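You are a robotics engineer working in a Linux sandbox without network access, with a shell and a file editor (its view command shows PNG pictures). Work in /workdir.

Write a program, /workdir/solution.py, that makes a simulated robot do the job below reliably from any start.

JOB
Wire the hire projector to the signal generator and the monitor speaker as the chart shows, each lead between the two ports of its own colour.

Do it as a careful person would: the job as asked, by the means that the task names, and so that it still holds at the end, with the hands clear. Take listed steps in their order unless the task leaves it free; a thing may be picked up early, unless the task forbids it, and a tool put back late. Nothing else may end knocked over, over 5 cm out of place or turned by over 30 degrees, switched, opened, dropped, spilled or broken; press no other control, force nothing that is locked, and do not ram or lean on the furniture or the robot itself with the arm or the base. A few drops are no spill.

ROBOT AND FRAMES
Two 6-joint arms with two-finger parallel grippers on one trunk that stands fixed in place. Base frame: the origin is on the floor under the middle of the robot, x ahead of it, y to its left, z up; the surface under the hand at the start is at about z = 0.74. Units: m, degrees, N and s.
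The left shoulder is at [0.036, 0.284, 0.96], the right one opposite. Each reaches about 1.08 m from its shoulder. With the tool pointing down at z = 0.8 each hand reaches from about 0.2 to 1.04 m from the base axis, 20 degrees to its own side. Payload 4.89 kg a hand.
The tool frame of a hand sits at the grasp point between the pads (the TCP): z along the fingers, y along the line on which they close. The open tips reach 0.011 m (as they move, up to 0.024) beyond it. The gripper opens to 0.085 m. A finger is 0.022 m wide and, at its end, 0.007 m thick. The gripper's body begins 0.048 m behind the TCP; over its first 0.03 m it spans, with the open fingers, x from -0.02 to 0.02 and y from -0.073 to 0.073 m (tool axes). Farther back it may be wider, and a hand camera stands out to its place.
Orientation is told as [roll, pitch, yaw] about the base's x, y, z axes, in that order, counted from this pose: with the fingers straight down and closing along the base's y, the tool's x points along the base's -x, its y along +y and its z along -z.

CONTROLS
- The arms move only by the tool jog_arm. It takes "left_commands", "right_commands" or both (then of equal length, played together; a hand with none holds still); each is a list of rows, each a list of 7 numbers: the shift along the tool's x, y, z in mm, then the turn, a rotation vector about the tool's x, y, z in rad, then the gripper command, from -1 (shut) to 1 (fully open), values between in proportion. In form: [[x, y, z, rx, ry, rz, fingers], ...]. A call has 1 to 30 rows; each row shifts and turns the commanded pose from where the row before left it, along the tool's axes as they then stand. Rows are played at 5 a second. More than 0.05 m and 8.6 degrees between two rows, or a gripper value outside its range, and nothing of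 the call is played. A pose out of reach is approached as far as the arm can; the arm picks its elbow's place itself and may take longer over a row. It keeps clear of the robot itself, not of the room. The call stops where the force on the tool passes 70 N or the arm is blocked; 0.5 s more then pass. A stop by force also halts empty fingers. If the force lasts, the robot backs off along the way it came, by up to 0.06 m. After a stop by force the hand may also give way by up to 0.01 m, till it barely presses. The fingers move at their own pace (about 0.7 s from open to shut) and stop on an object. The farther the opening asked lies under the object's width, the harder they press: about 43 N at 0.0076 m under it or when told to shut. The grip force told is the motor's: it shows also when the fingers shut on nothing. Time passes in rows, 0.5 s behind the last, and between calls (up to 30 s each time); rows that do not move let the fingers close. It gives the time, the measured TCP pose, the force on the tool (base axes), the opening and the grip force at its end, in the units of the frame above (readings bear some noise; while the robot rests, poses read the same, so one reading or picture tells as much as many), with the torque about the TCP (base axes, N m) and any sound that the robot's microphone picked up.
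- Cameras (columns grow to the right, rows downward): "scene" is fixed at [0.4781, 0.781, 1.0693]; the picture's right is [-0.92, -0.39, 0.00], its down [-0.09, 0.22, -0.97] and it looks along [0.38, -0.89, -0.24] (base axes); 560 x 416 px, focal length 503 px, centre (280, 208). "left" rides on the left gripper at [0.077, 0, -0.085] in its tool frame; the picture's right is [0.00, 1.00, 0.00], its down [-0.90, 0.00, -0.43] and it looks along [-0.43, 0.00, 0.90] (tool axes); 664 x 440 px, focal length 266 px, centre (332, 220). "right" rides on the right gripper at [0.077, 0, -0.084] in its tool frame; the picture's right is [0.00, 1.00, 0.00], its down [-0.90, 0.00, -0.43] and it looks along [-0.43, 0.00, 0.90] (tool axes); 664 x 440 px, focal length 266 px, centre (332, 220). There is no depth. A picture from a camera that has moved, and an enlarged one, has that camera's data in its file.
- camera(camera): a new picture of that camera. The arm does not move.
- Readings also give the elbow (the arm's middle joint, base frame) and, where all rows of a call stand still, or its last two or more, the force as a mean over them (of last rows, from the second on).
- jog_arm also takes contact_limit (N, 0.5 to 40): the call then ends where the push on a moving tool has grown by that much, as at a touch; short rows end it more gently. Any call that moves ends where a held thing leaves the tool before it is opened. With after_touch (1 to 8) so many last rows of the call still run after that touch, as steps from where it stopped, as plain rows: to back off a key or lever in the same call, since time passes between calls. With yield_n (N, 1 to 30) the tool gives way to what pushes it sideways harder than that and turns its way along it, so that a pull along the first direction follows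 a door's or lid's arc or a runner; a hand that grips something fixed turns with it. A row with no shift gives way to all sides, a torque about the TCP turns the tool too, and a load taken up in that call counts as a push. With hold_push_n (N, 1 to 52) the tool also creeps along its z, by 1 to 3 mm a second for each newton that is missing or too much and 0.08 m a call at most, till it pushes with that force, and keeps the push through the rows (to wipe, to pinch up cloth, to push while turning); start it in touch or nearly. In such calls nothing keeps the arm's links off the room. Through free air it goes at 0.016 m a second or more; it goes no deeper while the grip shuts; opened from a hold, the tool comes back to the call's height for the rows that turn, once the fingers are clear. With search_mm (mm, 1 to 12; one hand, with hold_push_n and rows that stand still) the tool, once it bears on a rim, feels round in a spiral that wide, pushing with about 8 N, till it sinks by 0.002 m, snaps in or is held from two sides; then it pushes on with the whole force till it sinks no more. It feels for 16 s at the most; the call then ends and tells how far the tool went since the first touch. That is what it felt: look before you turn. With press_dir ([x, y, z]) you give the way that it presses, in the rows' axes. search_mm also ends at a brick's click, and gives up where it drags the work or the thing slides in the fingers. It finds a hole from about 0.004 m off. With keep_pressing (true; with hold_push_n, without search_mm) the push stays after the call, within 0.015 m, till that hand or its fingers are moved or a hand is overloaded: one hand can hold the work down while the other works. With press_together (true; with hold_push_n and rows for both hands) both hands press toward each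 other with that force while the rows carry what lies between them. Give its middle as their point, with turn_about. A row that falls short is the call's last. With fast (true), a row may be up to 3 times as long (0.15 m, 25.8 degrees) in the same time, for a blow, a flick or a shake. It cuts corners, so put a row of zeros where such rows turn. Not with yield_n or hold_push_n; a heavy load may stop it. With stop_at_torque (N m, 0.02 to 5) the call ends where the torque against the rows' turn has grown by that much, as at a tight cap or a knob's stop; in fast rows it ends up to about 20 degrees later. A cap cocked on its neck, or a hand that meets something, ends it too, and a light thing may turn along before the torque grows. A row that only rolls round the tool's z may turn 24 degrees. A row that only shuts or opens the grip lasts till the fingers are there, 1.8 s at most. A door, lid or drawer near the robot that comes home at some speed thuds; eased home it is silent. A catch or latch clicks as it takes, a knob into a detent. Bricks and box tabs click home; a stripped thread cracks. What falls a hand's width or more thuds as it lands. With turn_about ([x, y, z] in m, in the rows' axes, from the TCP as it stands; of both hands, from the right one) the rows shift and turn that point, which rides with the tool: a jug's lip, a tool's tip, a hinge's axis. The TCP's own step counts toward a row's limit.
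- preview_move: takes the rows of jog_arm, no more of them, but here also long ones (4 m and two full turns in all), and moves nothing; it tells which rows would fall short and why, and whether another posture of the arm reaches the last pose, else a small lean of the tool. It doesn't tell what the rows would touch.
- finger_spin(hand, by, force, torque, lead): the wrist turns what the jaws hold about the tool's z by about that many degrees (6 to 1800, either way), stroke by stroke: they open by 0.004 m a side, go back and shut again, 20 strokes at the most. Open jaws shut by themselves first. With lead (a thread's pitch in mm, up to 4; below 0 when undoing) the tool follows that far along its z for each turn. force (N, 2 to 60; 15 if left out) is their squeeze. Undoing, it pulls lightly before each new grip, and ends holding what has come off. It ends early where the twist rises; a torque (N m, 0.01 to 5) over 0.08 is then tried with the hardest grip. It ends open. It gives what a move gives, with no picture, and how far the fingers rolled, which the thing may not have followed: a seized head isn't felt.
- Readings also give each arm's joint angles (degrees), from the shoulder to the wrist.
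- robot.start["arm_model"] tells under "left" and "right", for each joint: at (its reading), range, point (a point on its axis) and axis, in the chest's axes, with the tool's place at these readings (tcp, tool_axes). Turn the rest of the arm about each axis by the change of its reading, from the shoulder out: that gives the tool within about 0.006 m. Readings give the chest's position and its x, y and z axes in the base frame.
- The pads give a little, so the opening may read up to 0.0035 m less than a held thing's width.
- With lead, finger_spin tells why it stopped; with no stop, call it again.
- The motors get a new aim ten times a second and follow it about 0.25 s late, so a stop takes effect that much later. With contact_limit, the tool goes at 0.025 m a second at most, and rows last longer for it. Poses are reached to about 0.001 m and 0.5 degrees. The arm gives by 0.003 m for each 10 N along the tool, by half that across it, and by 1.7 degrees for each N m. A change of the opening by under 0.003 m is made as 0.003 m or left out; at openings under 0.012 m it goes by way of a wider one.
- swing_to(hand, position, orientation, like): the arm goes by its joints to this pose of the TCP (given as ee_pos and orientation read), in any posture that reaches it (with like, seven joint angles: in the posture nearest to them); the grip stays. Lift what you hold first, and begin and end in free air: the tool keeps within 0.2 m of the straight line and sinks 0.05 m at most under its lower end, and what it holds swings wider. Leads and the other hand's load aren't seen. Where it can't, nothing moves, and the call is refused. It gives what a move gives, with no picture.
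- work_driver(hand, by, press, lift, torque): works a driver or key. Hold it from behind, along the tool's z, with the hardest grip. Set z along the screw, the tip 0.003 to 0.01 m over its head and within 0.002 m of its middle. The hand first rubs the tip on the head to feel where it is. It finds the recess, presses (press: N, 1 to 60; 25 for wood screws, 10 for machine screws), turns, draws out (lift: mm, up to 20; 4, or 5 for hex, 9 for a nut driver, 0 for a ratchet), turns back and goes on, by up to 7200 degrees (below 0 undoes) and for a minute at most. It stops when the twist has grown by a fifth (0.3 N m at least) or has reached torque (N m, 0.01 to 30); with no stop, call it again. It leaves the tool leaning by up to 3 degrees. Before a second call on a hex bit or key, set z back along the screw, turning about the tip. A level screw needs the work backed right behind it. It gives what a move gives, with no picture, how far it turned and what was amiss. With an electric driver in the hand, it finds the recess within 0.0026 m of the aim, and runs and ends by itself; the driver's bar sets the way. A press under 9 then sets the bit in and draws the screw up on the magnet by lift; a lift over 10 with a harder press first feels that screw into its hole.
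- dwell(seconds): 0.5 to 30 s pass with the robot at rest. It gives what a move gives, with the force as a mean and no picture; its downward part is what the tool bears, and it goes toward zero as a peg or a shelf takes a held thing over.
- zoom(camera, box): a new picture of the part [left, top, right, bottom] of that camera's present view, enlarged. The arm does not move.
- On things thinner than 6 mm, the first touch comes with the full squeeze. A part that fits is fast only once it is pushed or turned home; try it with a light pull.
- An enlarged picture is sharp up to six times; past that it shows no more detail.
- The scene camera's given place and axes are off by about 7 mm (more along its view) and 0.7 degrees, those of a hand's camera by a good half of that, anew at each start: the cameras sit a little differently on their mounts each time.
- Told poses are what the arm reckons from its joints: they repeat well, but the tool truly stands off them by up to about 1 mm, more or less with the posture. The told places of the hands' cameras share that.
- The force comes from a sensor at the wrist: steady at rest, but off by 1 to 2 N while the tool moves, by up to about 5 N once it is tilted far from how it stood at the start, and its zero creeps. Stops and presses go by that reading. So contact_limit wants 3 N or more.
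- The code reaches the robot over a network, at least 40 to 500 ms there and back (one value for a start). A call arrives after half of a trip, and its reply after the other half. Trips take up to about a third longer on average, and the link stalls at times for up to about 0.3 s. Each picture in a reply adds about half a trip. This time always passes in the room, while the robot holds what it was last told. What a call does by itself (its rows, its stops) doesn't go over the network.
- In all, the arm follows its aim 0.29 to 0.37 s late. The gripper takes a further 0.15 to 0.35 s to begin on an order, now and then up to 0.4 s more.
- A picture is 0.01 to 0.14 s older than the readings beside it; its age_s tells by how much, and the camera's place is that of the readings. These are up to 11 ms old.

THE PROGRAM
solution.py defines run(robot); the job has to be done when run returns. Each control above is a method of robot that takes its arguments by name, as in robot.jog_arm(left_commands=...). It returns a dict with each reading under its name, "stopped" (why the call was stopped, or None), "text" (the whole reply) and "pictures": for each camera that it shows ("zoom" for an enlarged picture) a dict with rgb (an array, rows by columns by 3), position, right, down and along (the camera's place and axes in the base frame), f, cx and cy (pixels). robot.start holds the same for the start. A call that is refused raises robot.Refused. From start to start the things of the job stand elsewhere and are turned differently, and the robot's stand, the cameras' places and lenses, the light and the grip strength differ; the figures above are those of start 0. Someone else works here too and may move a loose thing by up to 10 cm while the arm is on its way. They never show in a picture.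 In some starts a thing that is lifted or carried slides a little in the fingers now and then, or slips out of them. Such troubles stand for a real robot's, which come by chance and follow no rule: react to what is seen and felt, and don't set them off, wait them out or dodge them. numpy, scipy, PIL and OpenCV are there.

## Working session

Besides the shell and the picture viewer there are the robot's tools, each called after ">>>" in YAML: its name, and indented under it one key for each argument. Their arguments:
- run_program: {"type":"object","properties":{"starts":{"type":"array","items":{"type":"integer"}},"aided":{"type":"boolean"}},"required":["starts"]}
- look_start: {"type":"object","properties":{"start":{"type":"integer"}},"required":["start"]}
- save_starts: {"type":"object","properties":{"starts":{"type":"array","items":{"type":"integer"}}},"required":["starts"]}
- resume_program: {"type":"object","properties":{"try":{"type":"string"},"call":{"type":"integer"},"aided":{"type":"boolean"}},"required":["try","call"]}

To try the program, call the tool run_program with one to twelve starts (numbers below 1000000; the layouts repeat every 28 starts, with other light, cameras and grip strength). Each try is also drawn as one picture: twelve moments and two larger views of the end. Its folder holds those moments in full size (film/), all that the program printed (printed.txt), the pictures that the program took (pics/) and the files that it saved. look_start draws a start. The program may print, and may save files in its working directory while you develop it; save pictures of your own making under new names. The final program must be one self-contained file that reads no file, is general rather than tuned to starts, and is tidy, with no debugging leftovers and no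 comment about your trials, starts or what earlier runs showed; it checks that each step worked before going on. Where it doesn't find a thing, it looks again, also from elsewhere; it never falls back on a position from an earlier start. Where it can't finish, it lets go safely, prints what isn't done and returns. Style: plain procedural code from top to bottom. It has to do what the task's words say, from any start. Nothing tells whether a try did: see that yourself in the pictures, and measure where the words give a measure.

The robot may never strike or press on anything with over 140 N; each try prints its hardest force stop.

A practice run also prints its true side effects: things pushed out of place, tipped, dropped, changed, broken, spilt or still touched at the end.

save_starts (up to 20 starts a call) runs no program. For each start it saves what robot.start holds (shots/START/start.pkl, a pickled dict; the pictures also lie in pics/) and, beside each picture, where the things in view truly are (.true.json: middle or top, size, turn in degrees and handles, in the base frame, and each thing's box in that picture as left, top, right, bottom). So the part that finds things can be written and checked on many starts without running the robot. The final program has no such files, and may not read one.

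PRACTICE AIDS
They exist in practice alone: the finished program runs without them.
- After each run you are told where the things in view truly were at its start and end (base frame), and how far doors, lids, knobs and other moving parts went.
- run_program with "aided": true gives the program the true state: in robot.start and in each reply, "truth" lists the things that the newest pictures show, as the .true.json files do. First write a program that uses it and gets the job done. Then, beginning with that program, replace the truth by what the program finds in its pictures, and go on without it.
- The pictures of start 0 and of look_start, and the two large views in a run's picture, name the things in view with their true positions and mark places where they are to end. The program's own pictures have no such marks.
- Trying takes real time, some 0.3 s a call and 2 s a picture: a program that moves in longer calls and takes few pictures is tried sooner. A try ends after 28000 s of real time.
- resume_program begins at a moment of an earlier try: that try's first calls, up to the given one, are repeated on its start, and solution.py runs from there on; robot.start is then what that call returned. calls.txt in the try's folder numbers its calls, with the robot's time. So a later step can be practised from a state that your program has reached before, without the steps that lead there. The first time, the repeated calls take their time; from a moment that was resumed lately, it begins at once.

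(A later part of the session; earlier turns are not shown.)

View /workdir/v/end1.png

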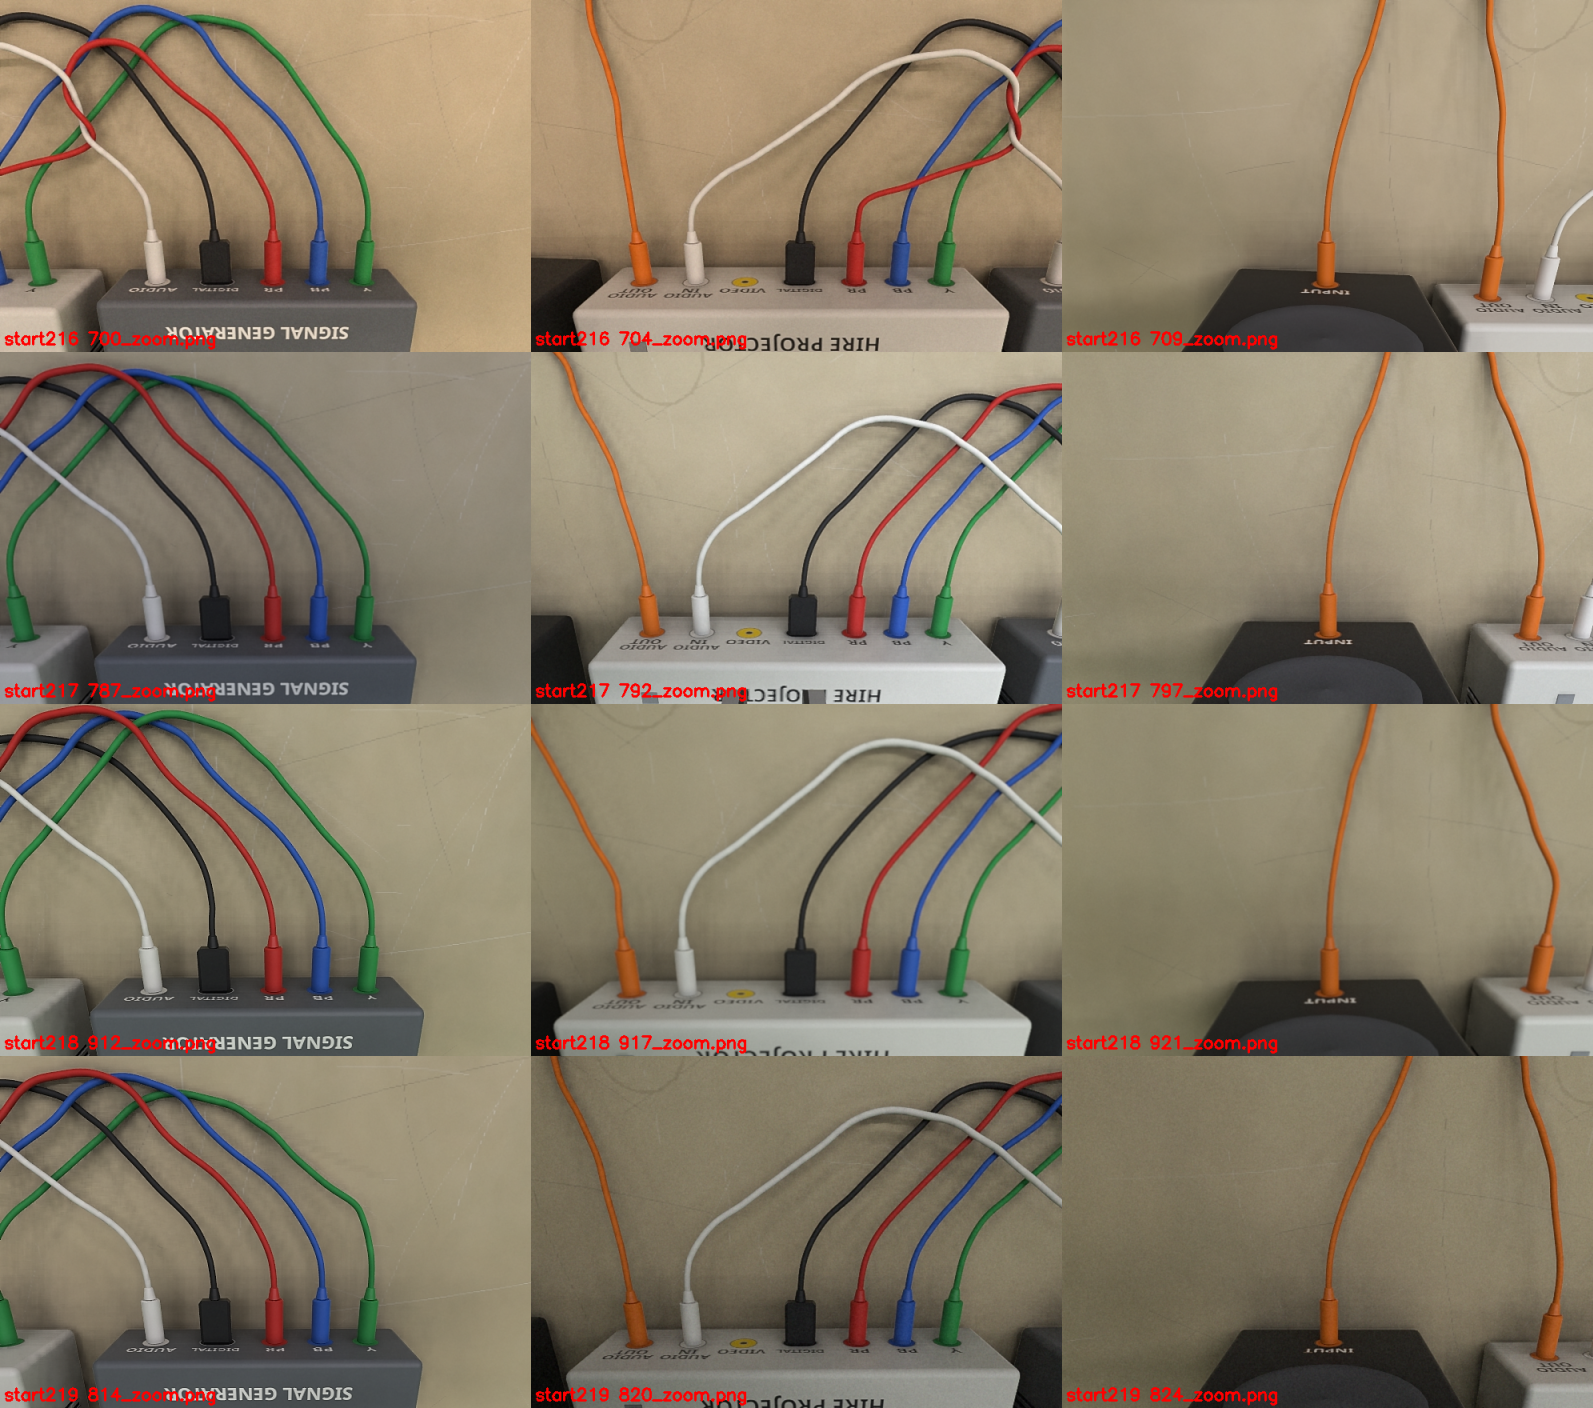

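View /workdir/v/end2.png

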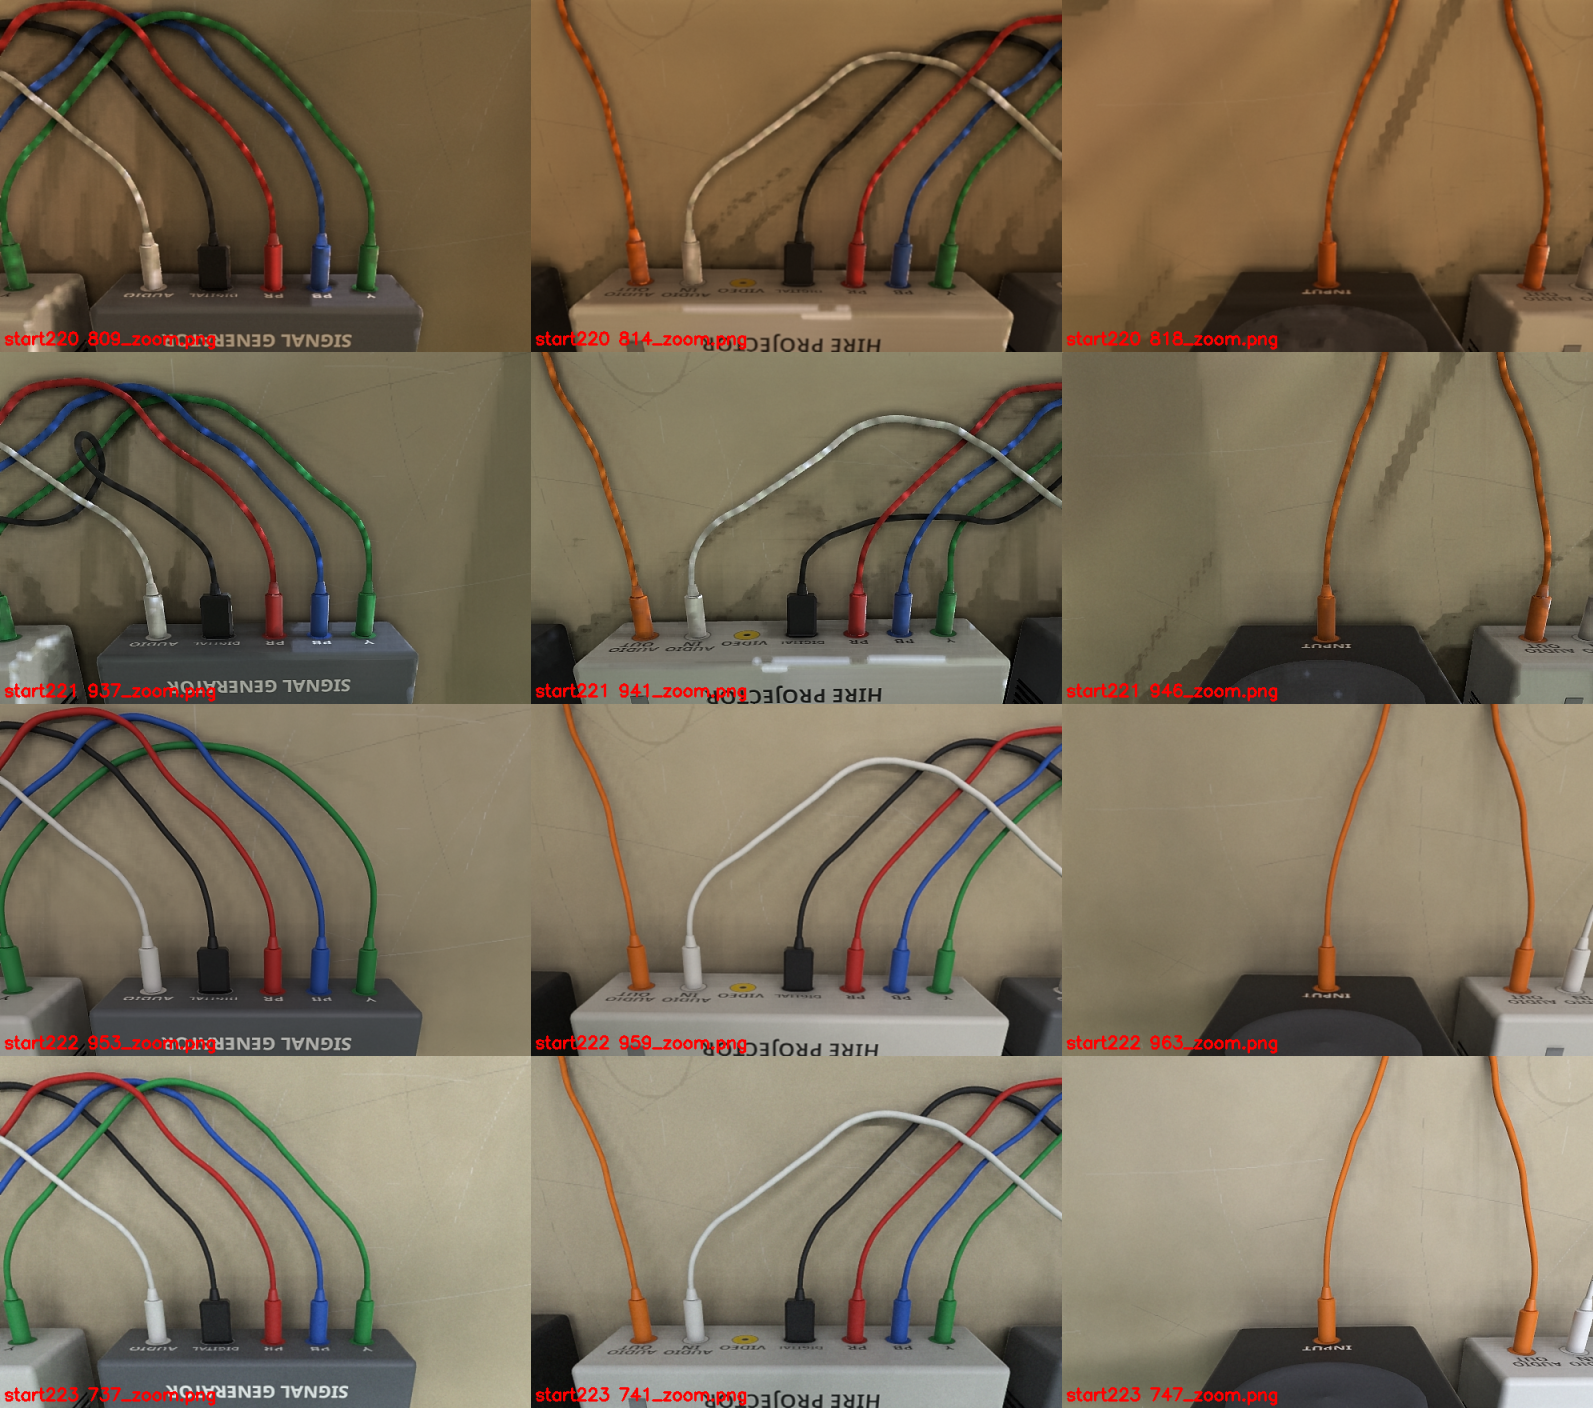

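>>> run_program:
  starts: [224,225,226,227,228,229,230,231,232,233,234,235]

```text
start 224: the program ran to its end; ended at 1491 s after 956 calls; force stops 0; side effects: none; picture: runs/040_start224/film.png
truly, at the start (base frame, m): green lead middle [0.698, 0.072, 0.743]; green plug middle [0.817, 0.09, 0.746], turned -96.0 degrees; green plug middle [0.811, 0.031, 0.746], turned -96.0 degrees; blue lead middle [0.624, 0.27, 0.743]; blue plug middle [0.742, 0.289, 0.746], turned -95.0 degrees; blue plug middle [0.737, 0.229, 0.746], turned -95.0 degrees; red lead middle [0.694, -0.135, 0.743]; red plug middle [0.814, -0.113, 0.746], turned -93.0 degrees; red plug middle [0.807, -0.171, 0.746], turned -92.0 degrees; black lead middle [0.688, 0.2, 0.743]; black plug middle [0.81, 0.199, 0.746], turned -117.0 degrees; black plug middle [0.783, 0.146, 0.746], turned -117.0 degrees; white lead middle [0.702, -0.226, 0.743]; white plug middle [0.819, -0.223, 0.746], turned -101.0 degrees; white plug middle [0.813, -0.272, 0.746], turned -105.0 degrees; orange lead middle [0.696, -0.452, 0.743]
truly, at the end (base frame, m): green lead middle [0.772, 0.176, 0.763]; green plug middle [0.869, 0.295, 0.782], turned -90.0 degrees; green plug middle [0.869, 0.054, 0.782], turned -91.0 degrees; blue lead middle [0.772, 0.144, 0.762]; blue plug middle [0.869, 0.263, 0.782], turned -90.0 degrees; blue plug middle [0.869, 0.022, 0.782], turned -90.0 degrees; red lead middle [0.771, 0.111, 0.764]; red plug middle [0.869, 0.231, 0.782], turned -89.0 degrees; red plug middle [0.869, -0.01, 0.782], turned -91.0 degrees; black lead middle [0.773, 0.067, 0.761]; black plug middle [0.866, 0.191, 0.782], turned -90.0 degrees; black plug middle [0.866, -0.05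, 0.782], turned -92.0 degrees; white lead middle [0.779, 0.011, 0.767]; white plug middle [0.869, 0.147, 0.782], turned -89.0 degrees; white plug middle [0.869, -0.126, 0.782], turned -91.0 degrees; orange lead middle [0.758, -0.239, 0.762]
Looking again, because the fingers came down on something beside the blue lead
Looking again, because the fingers came down on something beside the blue lead
Looking again, because the fingers came down on something beside the blue lead
Looking again, because the fingers came down on something beside the blue lead
Looking again, because the fingers came down on something beside the green lead
Looking again, because the fingers came down on something beside the green lead
All six leads are plugged in at both ends.

start 225: the program ran to its end; ended at 1346 s after 879 calls; force stops 0; side effects: none; picture: runs/040_start225/film.png
truly, at the start (base frame, m): green lead middle [0.714, 0.051, 0.743]; green plug middle [0.833, 0.037, 0.746], turned -111.0 degrees; green plug middle [0.812, -0.019, 0.746], turned -111.0 degrees; blue lead middle [0.649, 0.305, 0.743]; blue plug middle [0.768, 0.291, 0.746], turned -111.0 degrees; blue plug middle [0.747, 0.235, 0.746], turned -111.0 degrees; red lead middle [0.684, -0.092, 0.743]; red plug middle [0.803, -0.107, 0.746], turned -112.0 degrees; red plug middle [0.781, -0.163, 0.746], turned -112.0 degrees; black lead middle [0.696, 0.19, 0.743]; black plug middle [0.814, 0.197, 0.746], turned -101.0 degrees; black plug middle [0.802, 0.138, 0.746], turned -101.0 degrees; white lead middle [0.705, -0.281, 0.744]; white plug middle [0.819, -0.249, 0.746], turned -92.0 degrees; white plug middle [0.817, -0.309, 0.746], turned -92.0 degrees; orange lead middle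 [0.631, -0.282, 0.743]
truly, at the end (base frame, m): green lead middle [0.771, 0.171, 0.76]; green plug middle [0.869, 0.286, 0.782], turned -90.0 degrees; green plug middle [0.869, 0.054, 0.782], turned -91.0 degrees; blue lead middle [0.77, 0.139, 0.763]; blue plug middle [0.869, 0.254, 0.782], turned -90.0 degrees; blue plug middle [0.869, 0.022, 0.782], turned -90.0 degrees; red lead middle [0.769, 0.106, 0.764]; red plug middle [0.869, 0.221, 0.782], turned -90.0 degrees; red plug middle [0.869, -0.01, 0.782], turned -91.0 degrees; black lead middle [0.77, 0.067, 0.762]; black plug middle [0.866, 0.182, 0.782], turned -90.0 degrees; black plug middle [0.866, -0.05, 0.782], turned -90.0 degrees; white lead middle [0.777, 0.003, 0.766]; white plug middle [0.869, 0.138, 0.782], turned -89.0 degrees; white plug middle [0.869, -0.126, 0.782], turned -91.0 degrees; orange lead middle [0.758, -0.236, 0.762]
Looking again, because carrying the white lead ended early: stopped in row 3 (right hand): the held thing left the tool; the commanded pose is now the measured one
Not done: black lead to the generator

start 226: the program ran to its end; ended at 1416 s after 752 calls; force stops 0; side effects: none; picture: runs/040_start226/film.png
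truly, at the start (base frame, m): green lead middle [0.699, 0.063, 0.743]; green plug middle [0.816, 0.041, 0.746], turned -112.0 degrees; green plug middle [0.792, -0.015, 0.746], turned -117.0 degrees; blue lead middle [0.667, 0.33, 0.743]; blue plug middle [0.787, 0.323, 0.746], turned -108.0 degrees; blue plug middle [0.768, 0.266, 0.746], turned -108.0 degrees; red lead middle [0.695, -0.135, 0.744]; red plug middle [0.798, -0.072, 0.746], turned -70.0 degrees; red plug middle [0.813, -0.129, 0.746], turned -77.0 degrees; black lead middle [0.671, 0.157, 0.743]; black plug middle [0.785, 0.187, 0.746], turned -80.0 degrees; black plug middle [0.783, 0.135, 0.746], turned -88.0 degrees; white lead middle [0.705, -0.201, 0.743]; white plug middle [0.817, -0.248, 0.746], turned -125.0 degrees; white plug middle [0.779, -0.294, 0.746], turned -124.0 degrees; orange lead middle [0.693, -0.457, 0.743]
truly, at the end (base frame, m): green lead middle [0.771, 0.169, 0.761]; green plug middle [0.869, 0.288, 0.782], turned -90.0 degrees; green plug middle [0.869, 0.054, 0.782], turned -91.0 degrees; blue lead middle [0.77, 0.139, 0.764]; blue plug middle [0.869, 0.256, 0.782], turned -90.0 degrees; blue plug middle [0.869, 0.022, 0.782], turned -90.0 degrees; red lead middle [0.769, 0.107, 0.764]; red plug middle [0.869, 0.224, 0.782], turned -89.0 degrees; red plug middle [0.869, -0.01, 0.782], turned -91.0 degrees; black lead middle [0.771, 0.067, 0.762]; black plug middle [0.866, 0.184, 0.782], turned -89.0 degrees; black plug middle [0.866, -0.05, 0.782], turned -90.0 degrees; white lead middle [0.777, 0.007, 0.767]; white plug middle [0.869, 0.141, 0.782], turned -89.0 degrees; white plug middle [0.869, -0.126, 0.782], turned -91.0 degrees; orange lead middle [0.757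, -0.232, 0.762]
All six leads are plugged in at both ends.

start 227: the program ran to its end; ended at 1369 s after 840 calls; force stops 0; side effects: none; picture: runs/040_start227/film.png
truly, at the start (base frame, m): green lead middle [0.69, -0.003, 0.744]; green plug middle [0.809, 0.009, 0.746], turned -94.0 degrees; green plug middle [0.8, -0.049, 0.746], turned -99.0 degrees; blue lead middle [0.659, 0.18, 0.743]; blue plug middle [0.76, 0.245, 0.746], turned -72.0 degrees; blue plug middle [0.779, 0.188, 0.746], turned -72.0 degrees; red lead middle [0.704, -0.184, 0.743]; red plug middle [0.815, -0.137, 0.746], turned -82.0 degrees; red plug middle [0.824, -0.197, 0.746], turned -82.0 degrees; black lead middle [0.672, 0.05, 0.744]; black plug middle [0.756, 0.134, 0.746], turned -62.0 degrees; black plug middle [0.785, 0.08, 0.746], turned -59.0 degrees; white lead middle [0.635, -0.28, 0.743]; white plug middle [0.742, -0.224, 0.746], turned -77.0 degrees; white plug middle [0.755, -0.283, 0.746], turned -77.0 degrees; orange lead middle [0.686, -0.36, 0.743]
truly, at the end (base frame, m): green lead middle [0.773, 0.127, 0.761]; green plug middle [0.869, 0.245, 0.782], turned -89.0 degrees; green plug middle [0.869, 0.004, 0.782], turned -90.0 degrees; blue lead middle [0.772, 0.095, 0.763]; blue plug middle [0.869, 0.213, 0.782], turned -89.0 degrees; blue plug middle [0.869, -0.028, 0.782], turned -90.0 degrees; red lead middle [0.771, 0.061, 0.764]; red plug middle [0.869, 0.181, 0.782], turned -89.0 degrees; red plug middle [0.869, -0.06, 0.782], turned -91.0 degrees; black lead middle [0.773, 0.021, 0.762]; black plug middle [0.866, 0.141, 0.782], turned -90.0 degrees; black plug middle [0.866, -0.1, 0.782], turned -90.0 degrees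; white lead middle [0.779, -0.039, 0.767]; white plug middle [0.869, 0.098, 0.782], turned -89.0 degrees; white plug middle [0.869, -0.176, 0.782], turned -91.0 degrees; orange lead middle [0.758, -0.285, 0.762]
Looking again, because carrying the blue lead ended early: stopped in row 3 (left hand): the held thing left the tool; the commanded pose is now the measured one
All six leads are plugged in at both ends.

start 228: the program ran to its end; ended at 2753 s after 1582 calls; force stops 0; side effects: none; picture: runs/040_start228/film.png
truly, at the start (base frame, m): green lead middle [0.716, 0.019, 0.743]; green plug middle [0.822, 0.075, 0.746], turned -77.0 degrees; green plug middle [0.836, 0.017, 0.746], turned -77.0 degrees; blue lead middle [0.69, 0.249, 0.743]; blue plug middle [0.781, 0.327, 0.746], turned -64.0 degrees; blue plug middle [0.807, 0.273, 0.746], turned -64.0 degrees; red lead middle [0.67, -0.073, 0.743]; red plug middle [0.79, -0.07, 0.746], turned -103.0 degrees; red plug middle [0.777, -0.128, 0.746], turned -103.0 degrees; black lead middle [0.642, 0.038, 0.744]; black plug middle [0.719, 0.128, 0.746], turned -56.0 degrees; black plug middle [0.753, 0.078, 0.746], turned -54.0 degrees; white lead middle [0.697, -0.203, 0.743]; white plug middle [0.815, -0.225, 0.746], turned -115.0 degrees; white plug middle [0.789, -0.28, 0.746], turned -115.0 degrees; orange lead middle [0.849, -0.372, 0.743]
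truly, at the end (base frame, m): green lead middle [0.773, 0.177, 0.762]; green plug middle [0.869, 0.295, 0.782], turned -90.0 degrees; green plug middle [0.869, 0.054, 0.782], turned -91.0 degrees; blue lead middle [0.772, 0.143, 0.763]; blue plug middle [0.869, 0.263, 0.782], turned -90.0 degrees; blue plug middle [0.869, 0.022, 0.782], turned -91.0 degrees; red lead middle [0.771, 0.111, 0.764]; red plug middle [0.869, 0.231, 0.782], turned -90.0 degrees; red plug middle [0.869, -0.01, 0.782], turned -90.0 degrees; black lead middle [0.772, 0.073, 0.762]; black plug middle [0.866, 0.191, 0.782], turned -90.0 degrees; black plug middle [0.866, -0.05, 0.782], turned -92.0 degrees; white lead middle [0.779, 0.011, 0.767]; white plug middle [0.869, 0.147, 0.782], turned -89.0 degrees; white plug middle [0.869, -0.126, 0.782], turned -91.0 degrees; orange lead middle [0.767, -0.202, 0.771]
Looking again, because the fingers stand 0.5 mm apart on the orange lead
Looking again, because the fingers stand 0.5 mm apart on the orange lead
Looking again, because the fingers stand 0.5 mm apart on the orange lead
Looking again, because the fingers stand 0.0 mm apart on the orange lead
Looking again, because the fingers stand 0.0 mm apart on the orange lead
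Looking again, because there is no room to lay the orange plug
Looking again, because there is no room to lay the orange plug
Looking again, because there is no room to lay the orange plug
Looking again, because carrying the orange lead ended early: stopped in row 3 (right hand): the force on the tool changed by as much as was asked; the commanded pose now lies on the row's line, as far along as the tool got
Not done: orange lead to the speaker

start 229: the program ran to its end; ended at 1284 s after 794 calls; force stops 1, the hardest at 70 N; side effects: none; picture: runs/040_start229/film.png
truly, at the start (base frame, m): green lead middle [0.715, 0.01, 0.743]; green plug middle [0.835, 0.011, 0.746], turned -104.0 degrees; green plug middle [0.821, -0.048, 0.746], turned -104.0 degrees; blue lead middle [0.685, 0.279, 0.743]; blue plug middle [0.805, 0.28, 0.746], turned -104.0 degrees; blue plug middle [0.79, 0.222, 0.746], turned -104.0 degrees; red lead middle [0.697, -0.13, 0.743]; red plug middle [0.815, -0.111, 0.746], turned -95.0 degrees; red plug middle [0.81, -0.171, 0.746], turned -95.0 degrees; black lead middle [0.712, 0.116, 0.743]; black plug middle [0.828, 0.14, 0.746], turned -93.0 degrees; black plug middle [0.824, 0.081, 0.746], turned -93.0 degrees; white lead middle [0.663, -0.208, 0.743]; white plug middle [0.781, -0.228, 0.746], turned -114.0 degrees; white plug middle [0.756, -0.283, 0.746], turned -114.0 degrees; orange lead middle [0.687, -0.41, 0.743]
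truly, at the end (base frame, m): green lead middle [0.772, 0.176, 0.763]; green plug middle [0.869, 0.296, 0.782], turned -90.0 degrees; green plug middle [0.869, 0.054, 0.782], turned -91.0 degrees; blue lead middle [0.773, 0.146, 0.763]; blue plug middle [0.869, 0.264, 0.782], turned -90.0 degrees; blue plug middle [0.869, 0.022, 0.782], turned -90.0 degrees; red lead middle [0.771, 0.112, 0.764]; red plug middle [0.869, 0.232, 0.782], turned -90.0 degrees; red plug middle [0.869, -0.01, 0.782], turned -91.0 degrees; black lead middle [0.773, 0.073, 0.761]; black plug middle [0.866, 0.192, 0.782], turned -90.0 degrees; black plug middle [0.866, -0.05, 0.782], turned -91.0 degrees; white lead middle [0.78, 0.012, 0.767]; white plug middle [0.869, 0.149, 0.782], turned -89.0 degrees; white plug middle [0.869, -0.126, 0.782], turned -91.0 degrees; orange lead middle [0.758, -0.238, 0.762]
All six leads are plugged in at both ends.

start 230: the program ran to its end; ended at 1332 s after 781 calls; force stops 0; side effects: none; picture: runs/040_start230/film.png
truly, at the start (base frame, m): green lead middle [0.663, -0.102, 0.744]; green plug middle [0.754, -0.026, 0.746], turned -67.0 degrees; green plug middle [0.781, -0.076, 0.746], turned -69.0 degrees; blue lead middle [0.711, 0.264, 0.743]; blue plug middle [0.831, 0.25, 0.746], turned -111.0 degrees; blue plug middle [0.809, 0.194, 0.746], turned -111.0 degrees; red lead middle [0.696, -0.123, 0.744]; red plug middle [0.814, -0.146, 0.746], turned -116.0 degrees; red plug middle [0.789, -0.2, 0.746], turned -117.0 degrees; black lead middle [0.689, 0.061, 0.743]; black plug middle [0.801, 0.098, 0.746], turned -87.0 degrees; black plug middle [0.804, 0.038, 0.746], turned -87.0 degrees; white lead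 middle [0.685, -0.289, 0.743]; white plug middle [0.798, -0.25, 0.746], turned -86.0 degrees; white plug middle [0.803, -0.31, 0.746], turned -86.0 degrees; orange lead middle [0.707, -0.388, 0.743]
truly, at the end (base frame, m): green lead middle [0.772, 0.125, 0.763]; green plug middle [0.869, 0.245, 0.782], turned -90.0 degrees; green plug middle [0.869, 0.004, 0.782], turned -90.0 degrees; blue lead middle [0.772, 0.096, 0.762]; blue plug middle [0.869, 0.213, 0.782], turned -90.0 degrees; blue plug middle [0.869, -0.028, 0.782], turned -91.0 degrees; red lead middle [0.771, 0.061, 0.764]; red plug middle [0.869, 0.181, 0.782], turned -89.0 degrees; red plug middle [0.869, -0.06, 0.782], turned -91.0 degrees; black lead middle [0.773, 0.022, 0.761]; black plug middle [0.866, 0.141, 0.782], turned -90.0 degrees; black plug middle [0.866, -0.1, 0.782], turned -90.0 degrees; white lead middle [0.779, -0.039, 0.767]; white plug middle [0.869, 0.097, 0.782], turned -89.0 degrees; white plug middle [0.869, -0.176, 0.782], turned -91.0 degrees; orange lead middle [0.757, -0.287, 0.762]
All six leads are plugged in at both ends.

start 231: the program ran to its end; ended at 1397 s after 831 calls; force stops 0; side effects: none; picture: runs/040_start231/film.png
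truly, at the start (base frame, m): green lead middle [0.714, 0.025, 0.743]; green plug middle [0.829, 0.06, 0.746], turned -88.0 degrees; green plug middle [0.831, 0.0, 0.746], turned -88.0 degrees; blue lead middle [0.614, 0.253, 0.743]; blue plug middle [0.724, 0.303, 0.746], turned -80.0 degrees; blue plug middle [0.734, 0.245, 0.746], turned -81.0 degrees; red lead middle [0.693, -0.117, 0.743]; red plug middle [0.807, -0.084, 0.746], turned -93.0 degrees; red plug middle [0.812, -0.144, 0.746], turned -88.0 degrees; black lead middle [0.693, 0.203, 0.743]; black plug middle [0.8, 0.155, 0.746], turned -129.0 degrees; black plug middle [0.762, 0.108, 0.746], turned -129.0 degrees; white lead middle [0.621, -0.125, 0.744]; white plug middle [0.739, -0.114, 0.746], turned -96.0 degrees; white plug middle [0.733, -0.169, 0.746], turned -95.0 degrees; orange lead middle [0.66, -0.44, 0.743]
truly, at the end (base frame, m): green lead middle [0.775, 0.172, 0.761]; green plug middle [0.869, 0.295, 0.782], turned -90.0 degrees; green plug middle [0.869, 0.054, 0.782], turned -90.0 degrees; blue lead middle [0.772, 0.144, 0.764]; blue plug middle [0.869, 0.263, 0.782], turned -90.0 degrees; blue plug middle [0.869, 0.022, 0.782], turned -90.0 degrees; red lead middle [0.771, 0.108, 0.764]; red plug middle [0.869, 0.231, 0.782], turned -90.0 degrees; red plug middle [0.869, -0.01, 0.782], turned -91.0 degrees; black lead middle [0.773, 0.074, 0.761]; black plug middle [0.866, 0.191, 0.782], turned -90.0 degrees; black plug middle [0.866, -0.05, 0.782], turned -90.0 degrees; white lead middle [0.779, 0.01, 0.768]; white plug middle [0.869, 0.148, 0.782], turned -89.0 degrees; white plug middle [0.869, -0.126, 0.782], turned -91.0 degrees; orange lead middle [0.758, -0.239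, 0.762]
Looking again, because the fingers stand 0.0 mm apart on the blue lead
Looking again, because carrying the white lead ended early: stopped in row 3 (left hand): the force on the tool changed by as much as was asked; the commanded pose now lies on the row's line, as far along as the tool got
All six leads are plugged in at both ends.

start 232: the program ran to its end; ended at 1260 s after 759 calls; force stops 0; side effects: none; picture: runs/040_start232/film.png
truly, at the start (base frame, m): green lead middle [0.695, -0.091, 0.743]; green plug middle [0.797, -0.027, 0.746], turned -73.0 degrees; green plug middle [0.815, -0.085, 0.746], turned -73.0 degrees; blue lead middle [0.645, 0.149, 0.743]; blue plug middle [0.752, 0.205, 0.746], turned -76.0 degrees; blue plug middle [0.766, 0.147, 0.746], turned -76.0 degrees; red lead middle [0.711, -0.177, 0.743]; red plug middle [0.829, -0.157, 0.746], turned -95.0 degrees; red plug middle [0.824, -0.217, 0.746], turned -95.0 degrees; black lead middle [0.698, 0.053, 0.743]; black plug middle [0.809, 0.092, 0.746], turned -85.0 degrees; black plug middle [0.814, 0.032, 0.746], turned -85.0 degrees; white lead middle [0.637, -0.281, 0.744]; white plug middle [0.752, -0.237, 0.746], turned -81.0 degrees; white plug middle [0.754, -0.299, 0.746], turned -87.0 degrees; orange lead middle [0.677, -0.363, 0.743]
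truly, at the end (base frame, m): green lead middle [0.773, 0.128, 0.764]; green plug middle [0.869, 0.252, 0.782], turned -90.0 degrees; green plug middle [0.869, 0.004, 0.782], turned -90.0 degrees; blue lead middle [0.774, 0.099, 0.761]; blue plug middle [0.869, 0.22, 0.782], turned -89.0 degrees; blue plug middle [0.869, -0.028, 0.782], turned -91.0 degrees; red lead middle [0.772, 0.065, 0.765]; red plug middle [0.869, 0.188, 0.782], turned -89.0 degrees; red plug middle [0.869, -0.06, 0.782], turned -91.0 degrees; black lead middle [0.773, 0.025, 0.762]; black plug middle [0.866, 0.148, 0.782], turned -88.0 degrees; black plug middle [0.866, -0.099, 0.782], turned -91.0 degrees; white lead middle [0.781, -0.035, 0.768]; white plug middle [0.869, 0.105, 0.782], turned -89.0 degrees; white plug middle [0.869, -0.176, 0.782], turned -91.0 degrees; orange lead middle [0.758, -0.285, 0.762]
All six leads are plugged in at both ends.

start 233: the program ran to its end; ended at 1286 s after 839 calls; force stops 0; side effects: none; picture: runs/040_start233/film.png
truly, at the start (base frame, m): green lead middle [0.712, -0.023, 0.743]; green plug middle [0.825, -0.041, 0.746], turned -113.0 degrees; green plug middle [0.812, -0.099, 0.746], turned -115.0 degrees; blue lead middle [0.635, 0.147, 0.743]; blue plug middle [0.742, 0.202, 0.746], turned -77.0 degrees; blue plug middle [0.755, 0.144, 0.746], turned -77.0 degrees; red lead middle [0.669, -0.151, 0.743]; red plug middle [0.789, -0.143, 0.746], turned -101.0 degrees; red plug middle [0.777, -0.202, 0.746], turned -101.0 degrees; black lead middle [0.697, 0.09, 0.745]; black plug middle [0.821, 0.066, 0.746], turned -104.0 degrees; black plug middle [0.775, 0.012, 0.746], turned -115.0 degrees; white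 lead middle [0.675, -0.399, 0.743]; white plug middle [0.759, -0.313, 0.746], turned -59.0 degrees; white plug middle [0.79, -0.365, 0.746], turned -59.0 degrees; orange lead middle [0.644, -0.493, 0.743]
truly, at the end (base frame, m): green lead middle [0.774, 0.077, 0.761]; green plug middle [0.869, 0.197, 0.782], turned -91.0 degrees; green plug middle [0.869, -0.046, 0.782], turned -90.0 degrees; blue lead middle [0.772, 0.045, 0.763]; blue plug middle [0.869, 0.164, 0.782], turned -89.0 degrees; blue plug middle [0.869, -0.078, 0.782], turned -90.0 degrees; red lead middle [0.771, 0.012, 0.764]; red plug middle [0.869, 0.132, 0.782], turned -89.0 degrees; red plug middle [0.869, -0.11, 0.782], turned -90.0 degrees; black lead middle [0.772, -0.028, 0.762]; black plug middle [0.866, 0.092, 0.782], turned -90.0 degrees; black plug middle [0.866, -0.15, 0.782], turned -91.0 degrees; white lead middle [0.78, -0.088, 0.767]; white plug middle [0.869, 0.049, 0.782], turned -89.0 degrees; white plug middle [0.869, -0.226, 0.782], turned -91.0 degrees; orange lead middle [0.756, -0.342, 0.762]
All six leads are plugged in at both ends.

start 234: the program ran to its end; ended at 1462 s after 866 calls; force stops 0; side effects: none; picture: runs/040_start234/film.png
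truly, at the start (base frame, m): green lead middle [0.72, 0.021, 0.743]; green plug middle [0.807, 0.103, 0.746], turned -61.0 degrees; green plug middle [0.836, 0.051, 0.746], turned -61.0 degrees; blue lead middle [0.707, 0.358, 0.743]; blue plug middle [0.818, 0.403, 0.746], turned -83.0 degrees; blue plug middle [0.826, 0.343, 0.746], turned -83.0 degrees; red lead middle [0.68, -0.13, 0.744]; red plug middle [0.784, -0.062, 0.746], turned -72.0 degrees; red plug middle [0.797, -0.122, 0.746], turned -69.0 degrees; black lead middle [0.703, 0.134, 0.743]; black plug middle [0.787, 0.216, 0.746], turned -61.0 degrees; black plug middle [0.816, 0.164, 0.746], turned -61.0 degrees; white lead middle [0.675, -0.19, 0.744]; white plug middle [0.788, -0.164, 0.746], turned -91.0 degrees; white plug middle [0.793, -0.222, 0.746], turned -92.0 degrees; orange lead middle [0.769, -0.442, 0.743]
truly, at the end (base frame, m): green lead middle [0.788, 0.218, 0.763]; green plug middle [0.869, 0.351, 0.782], turned -92.0 degrees; green plug middle [0.869, 0.104, 0.782], turned -90.0 degrees; blue lead middle [0.774, 0.196, 0.762]; blue plug middle [0.869, 0.319, 0.782], turned -89.0 degrees; blue plug middle [0.869, 0.072, 0.782], turned -90.0 degrees; red lead middle [0.803, 0.148, 0.778]; red plug middle [0.869, 0.287, 0.782], turned -89.0 degrees; red plug middle [0.869, 0.039, 0.782], turned -90.0 degrees; black lead middle [0.777, 0.138, 0.762]; black plug middle [0.866, 0.247, 0.782], turned -90.0 degrees; black plug middle [0.866, 0.0, 0.782], turned -91.0 degrees; white lead middle [0.812, 0.066, 0.786]; white plug middle [0.869, -0.076, 0.782], turned -91.0 degrees; white plug middle [0.869, 0.204, 0.782], turned -89.0 degrees; orange lead middle [0.758, -0.189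, 0.762]
Looking again, because carrying the green lead ended early: stopped in row 7 (left hand): the force on the tool changed by as much as was asked; the commanded pose now lies on the row's line, as far along as the tool got
Looking again, because carrying the red lead ended early: stopped in row 2 (left hand): the held thing left the tool; the commanded pose is now the measured one
All six leads are plugged in at both ends.

start 235: the program ran to its end; ended at 1249 s after 773 calls; force stops 0; side effects: none; picture: runs/040_start235/film.png
truly, at the start (base frame, m): green lead middle [0.722, -0.021, 0.743]; green plug middle [0.838, 0.009, 0.746], turned -90.0 degrees; green plug middle [0.837, -0.051, 0.746], turned -90.0 degrees; blue lead middle [0.673, 0.271, 0.743]; blue plug middle [0.776, 0.333, 0.746], turned -71.0 degrees; blue plug middle [0.793, 0.276, 0.746], turned -75.0 degrees; red lead middle [0.696, -0.16, 0.743]; red plug middle [0.795, -0.093, 0.746], turned -70.0 degrees; red plug middle [0.816, -0.149, 0.746], turned -70.0 degrees; black lead middle [0.694, 0.177, 0.743]; black plug middle [0.807, 0.15, 0.746], turned -118.0 degrees; black plug middle [0.781, 0.096, 0.746], turned -119.0 degrees; white lead middle [0.676, -0.26, 0.743]; white plug middle [0.777, -0.195, 0.746], turned -72.0 degrees; white plug middle [0.796, -0.252, 0.746], turned -72.0 degrees; orange lead middle [0.66, -0.4, 0.743]
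truly, at the end (base frame, m): green lead middle [0.77, 0.171, 0.764]; green plug middle [0.869, 0.288, 0.782], turned -90.0 degrees; green plug middle [0.869, 0.054, 0.782], turned -90.0 degrees; blue lead middle [0.771, 0.141, 0.762]; blue plug middle [0.869, 0.256, 0.782], turned -90.0 degrees; blue plug middle [0.869, 0.022, 0.782], turned -90.0 degrees; red lead middle [0.77, 0.108, 0.764]; red plug middle [0.869, 0.224, 0.782], turned -90.0 degrees; red plug middle [0.869, -0.01, 0.782], turned -91.0 degrees; black lead middle [0.771, 0.067, 0.761]; black plug middle [0.866, 0.184, 0.782], turned -90.0 degrees; black plug middle [0.866, -0.05, 0.782], turned -90.0 degrees; white lead middle [0.777, 0.008, 0.767]; white plug middle [0.869, 0.141, 0.782], turned -89.0 degrees; white plug middle [0.869, -0.126, 0.782], turned -91.0 degrees; orange lead middle [0.756, -0.237, 0.762]
All six leads are plugged in at both ends.
```

```bash
cd /workdir && grep -n -i -E 'stop|force' runs/040_start229/calls.txt | head; head -5 runs/040_start229/calls.txt; ls runs/040_start229; for s in 225 228 229; do ls runs/040_start$s/pics/*.png | wc -l; done
```

```text
1 2.1 s jog_arm
2 3.9 s jog_arm
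3 3.9 s camera
4 5.6 s jog_arm
5 5.7 s zoom
calls.txt
film
film.png
pics
printed.txt
solution.py
152
302
104
```

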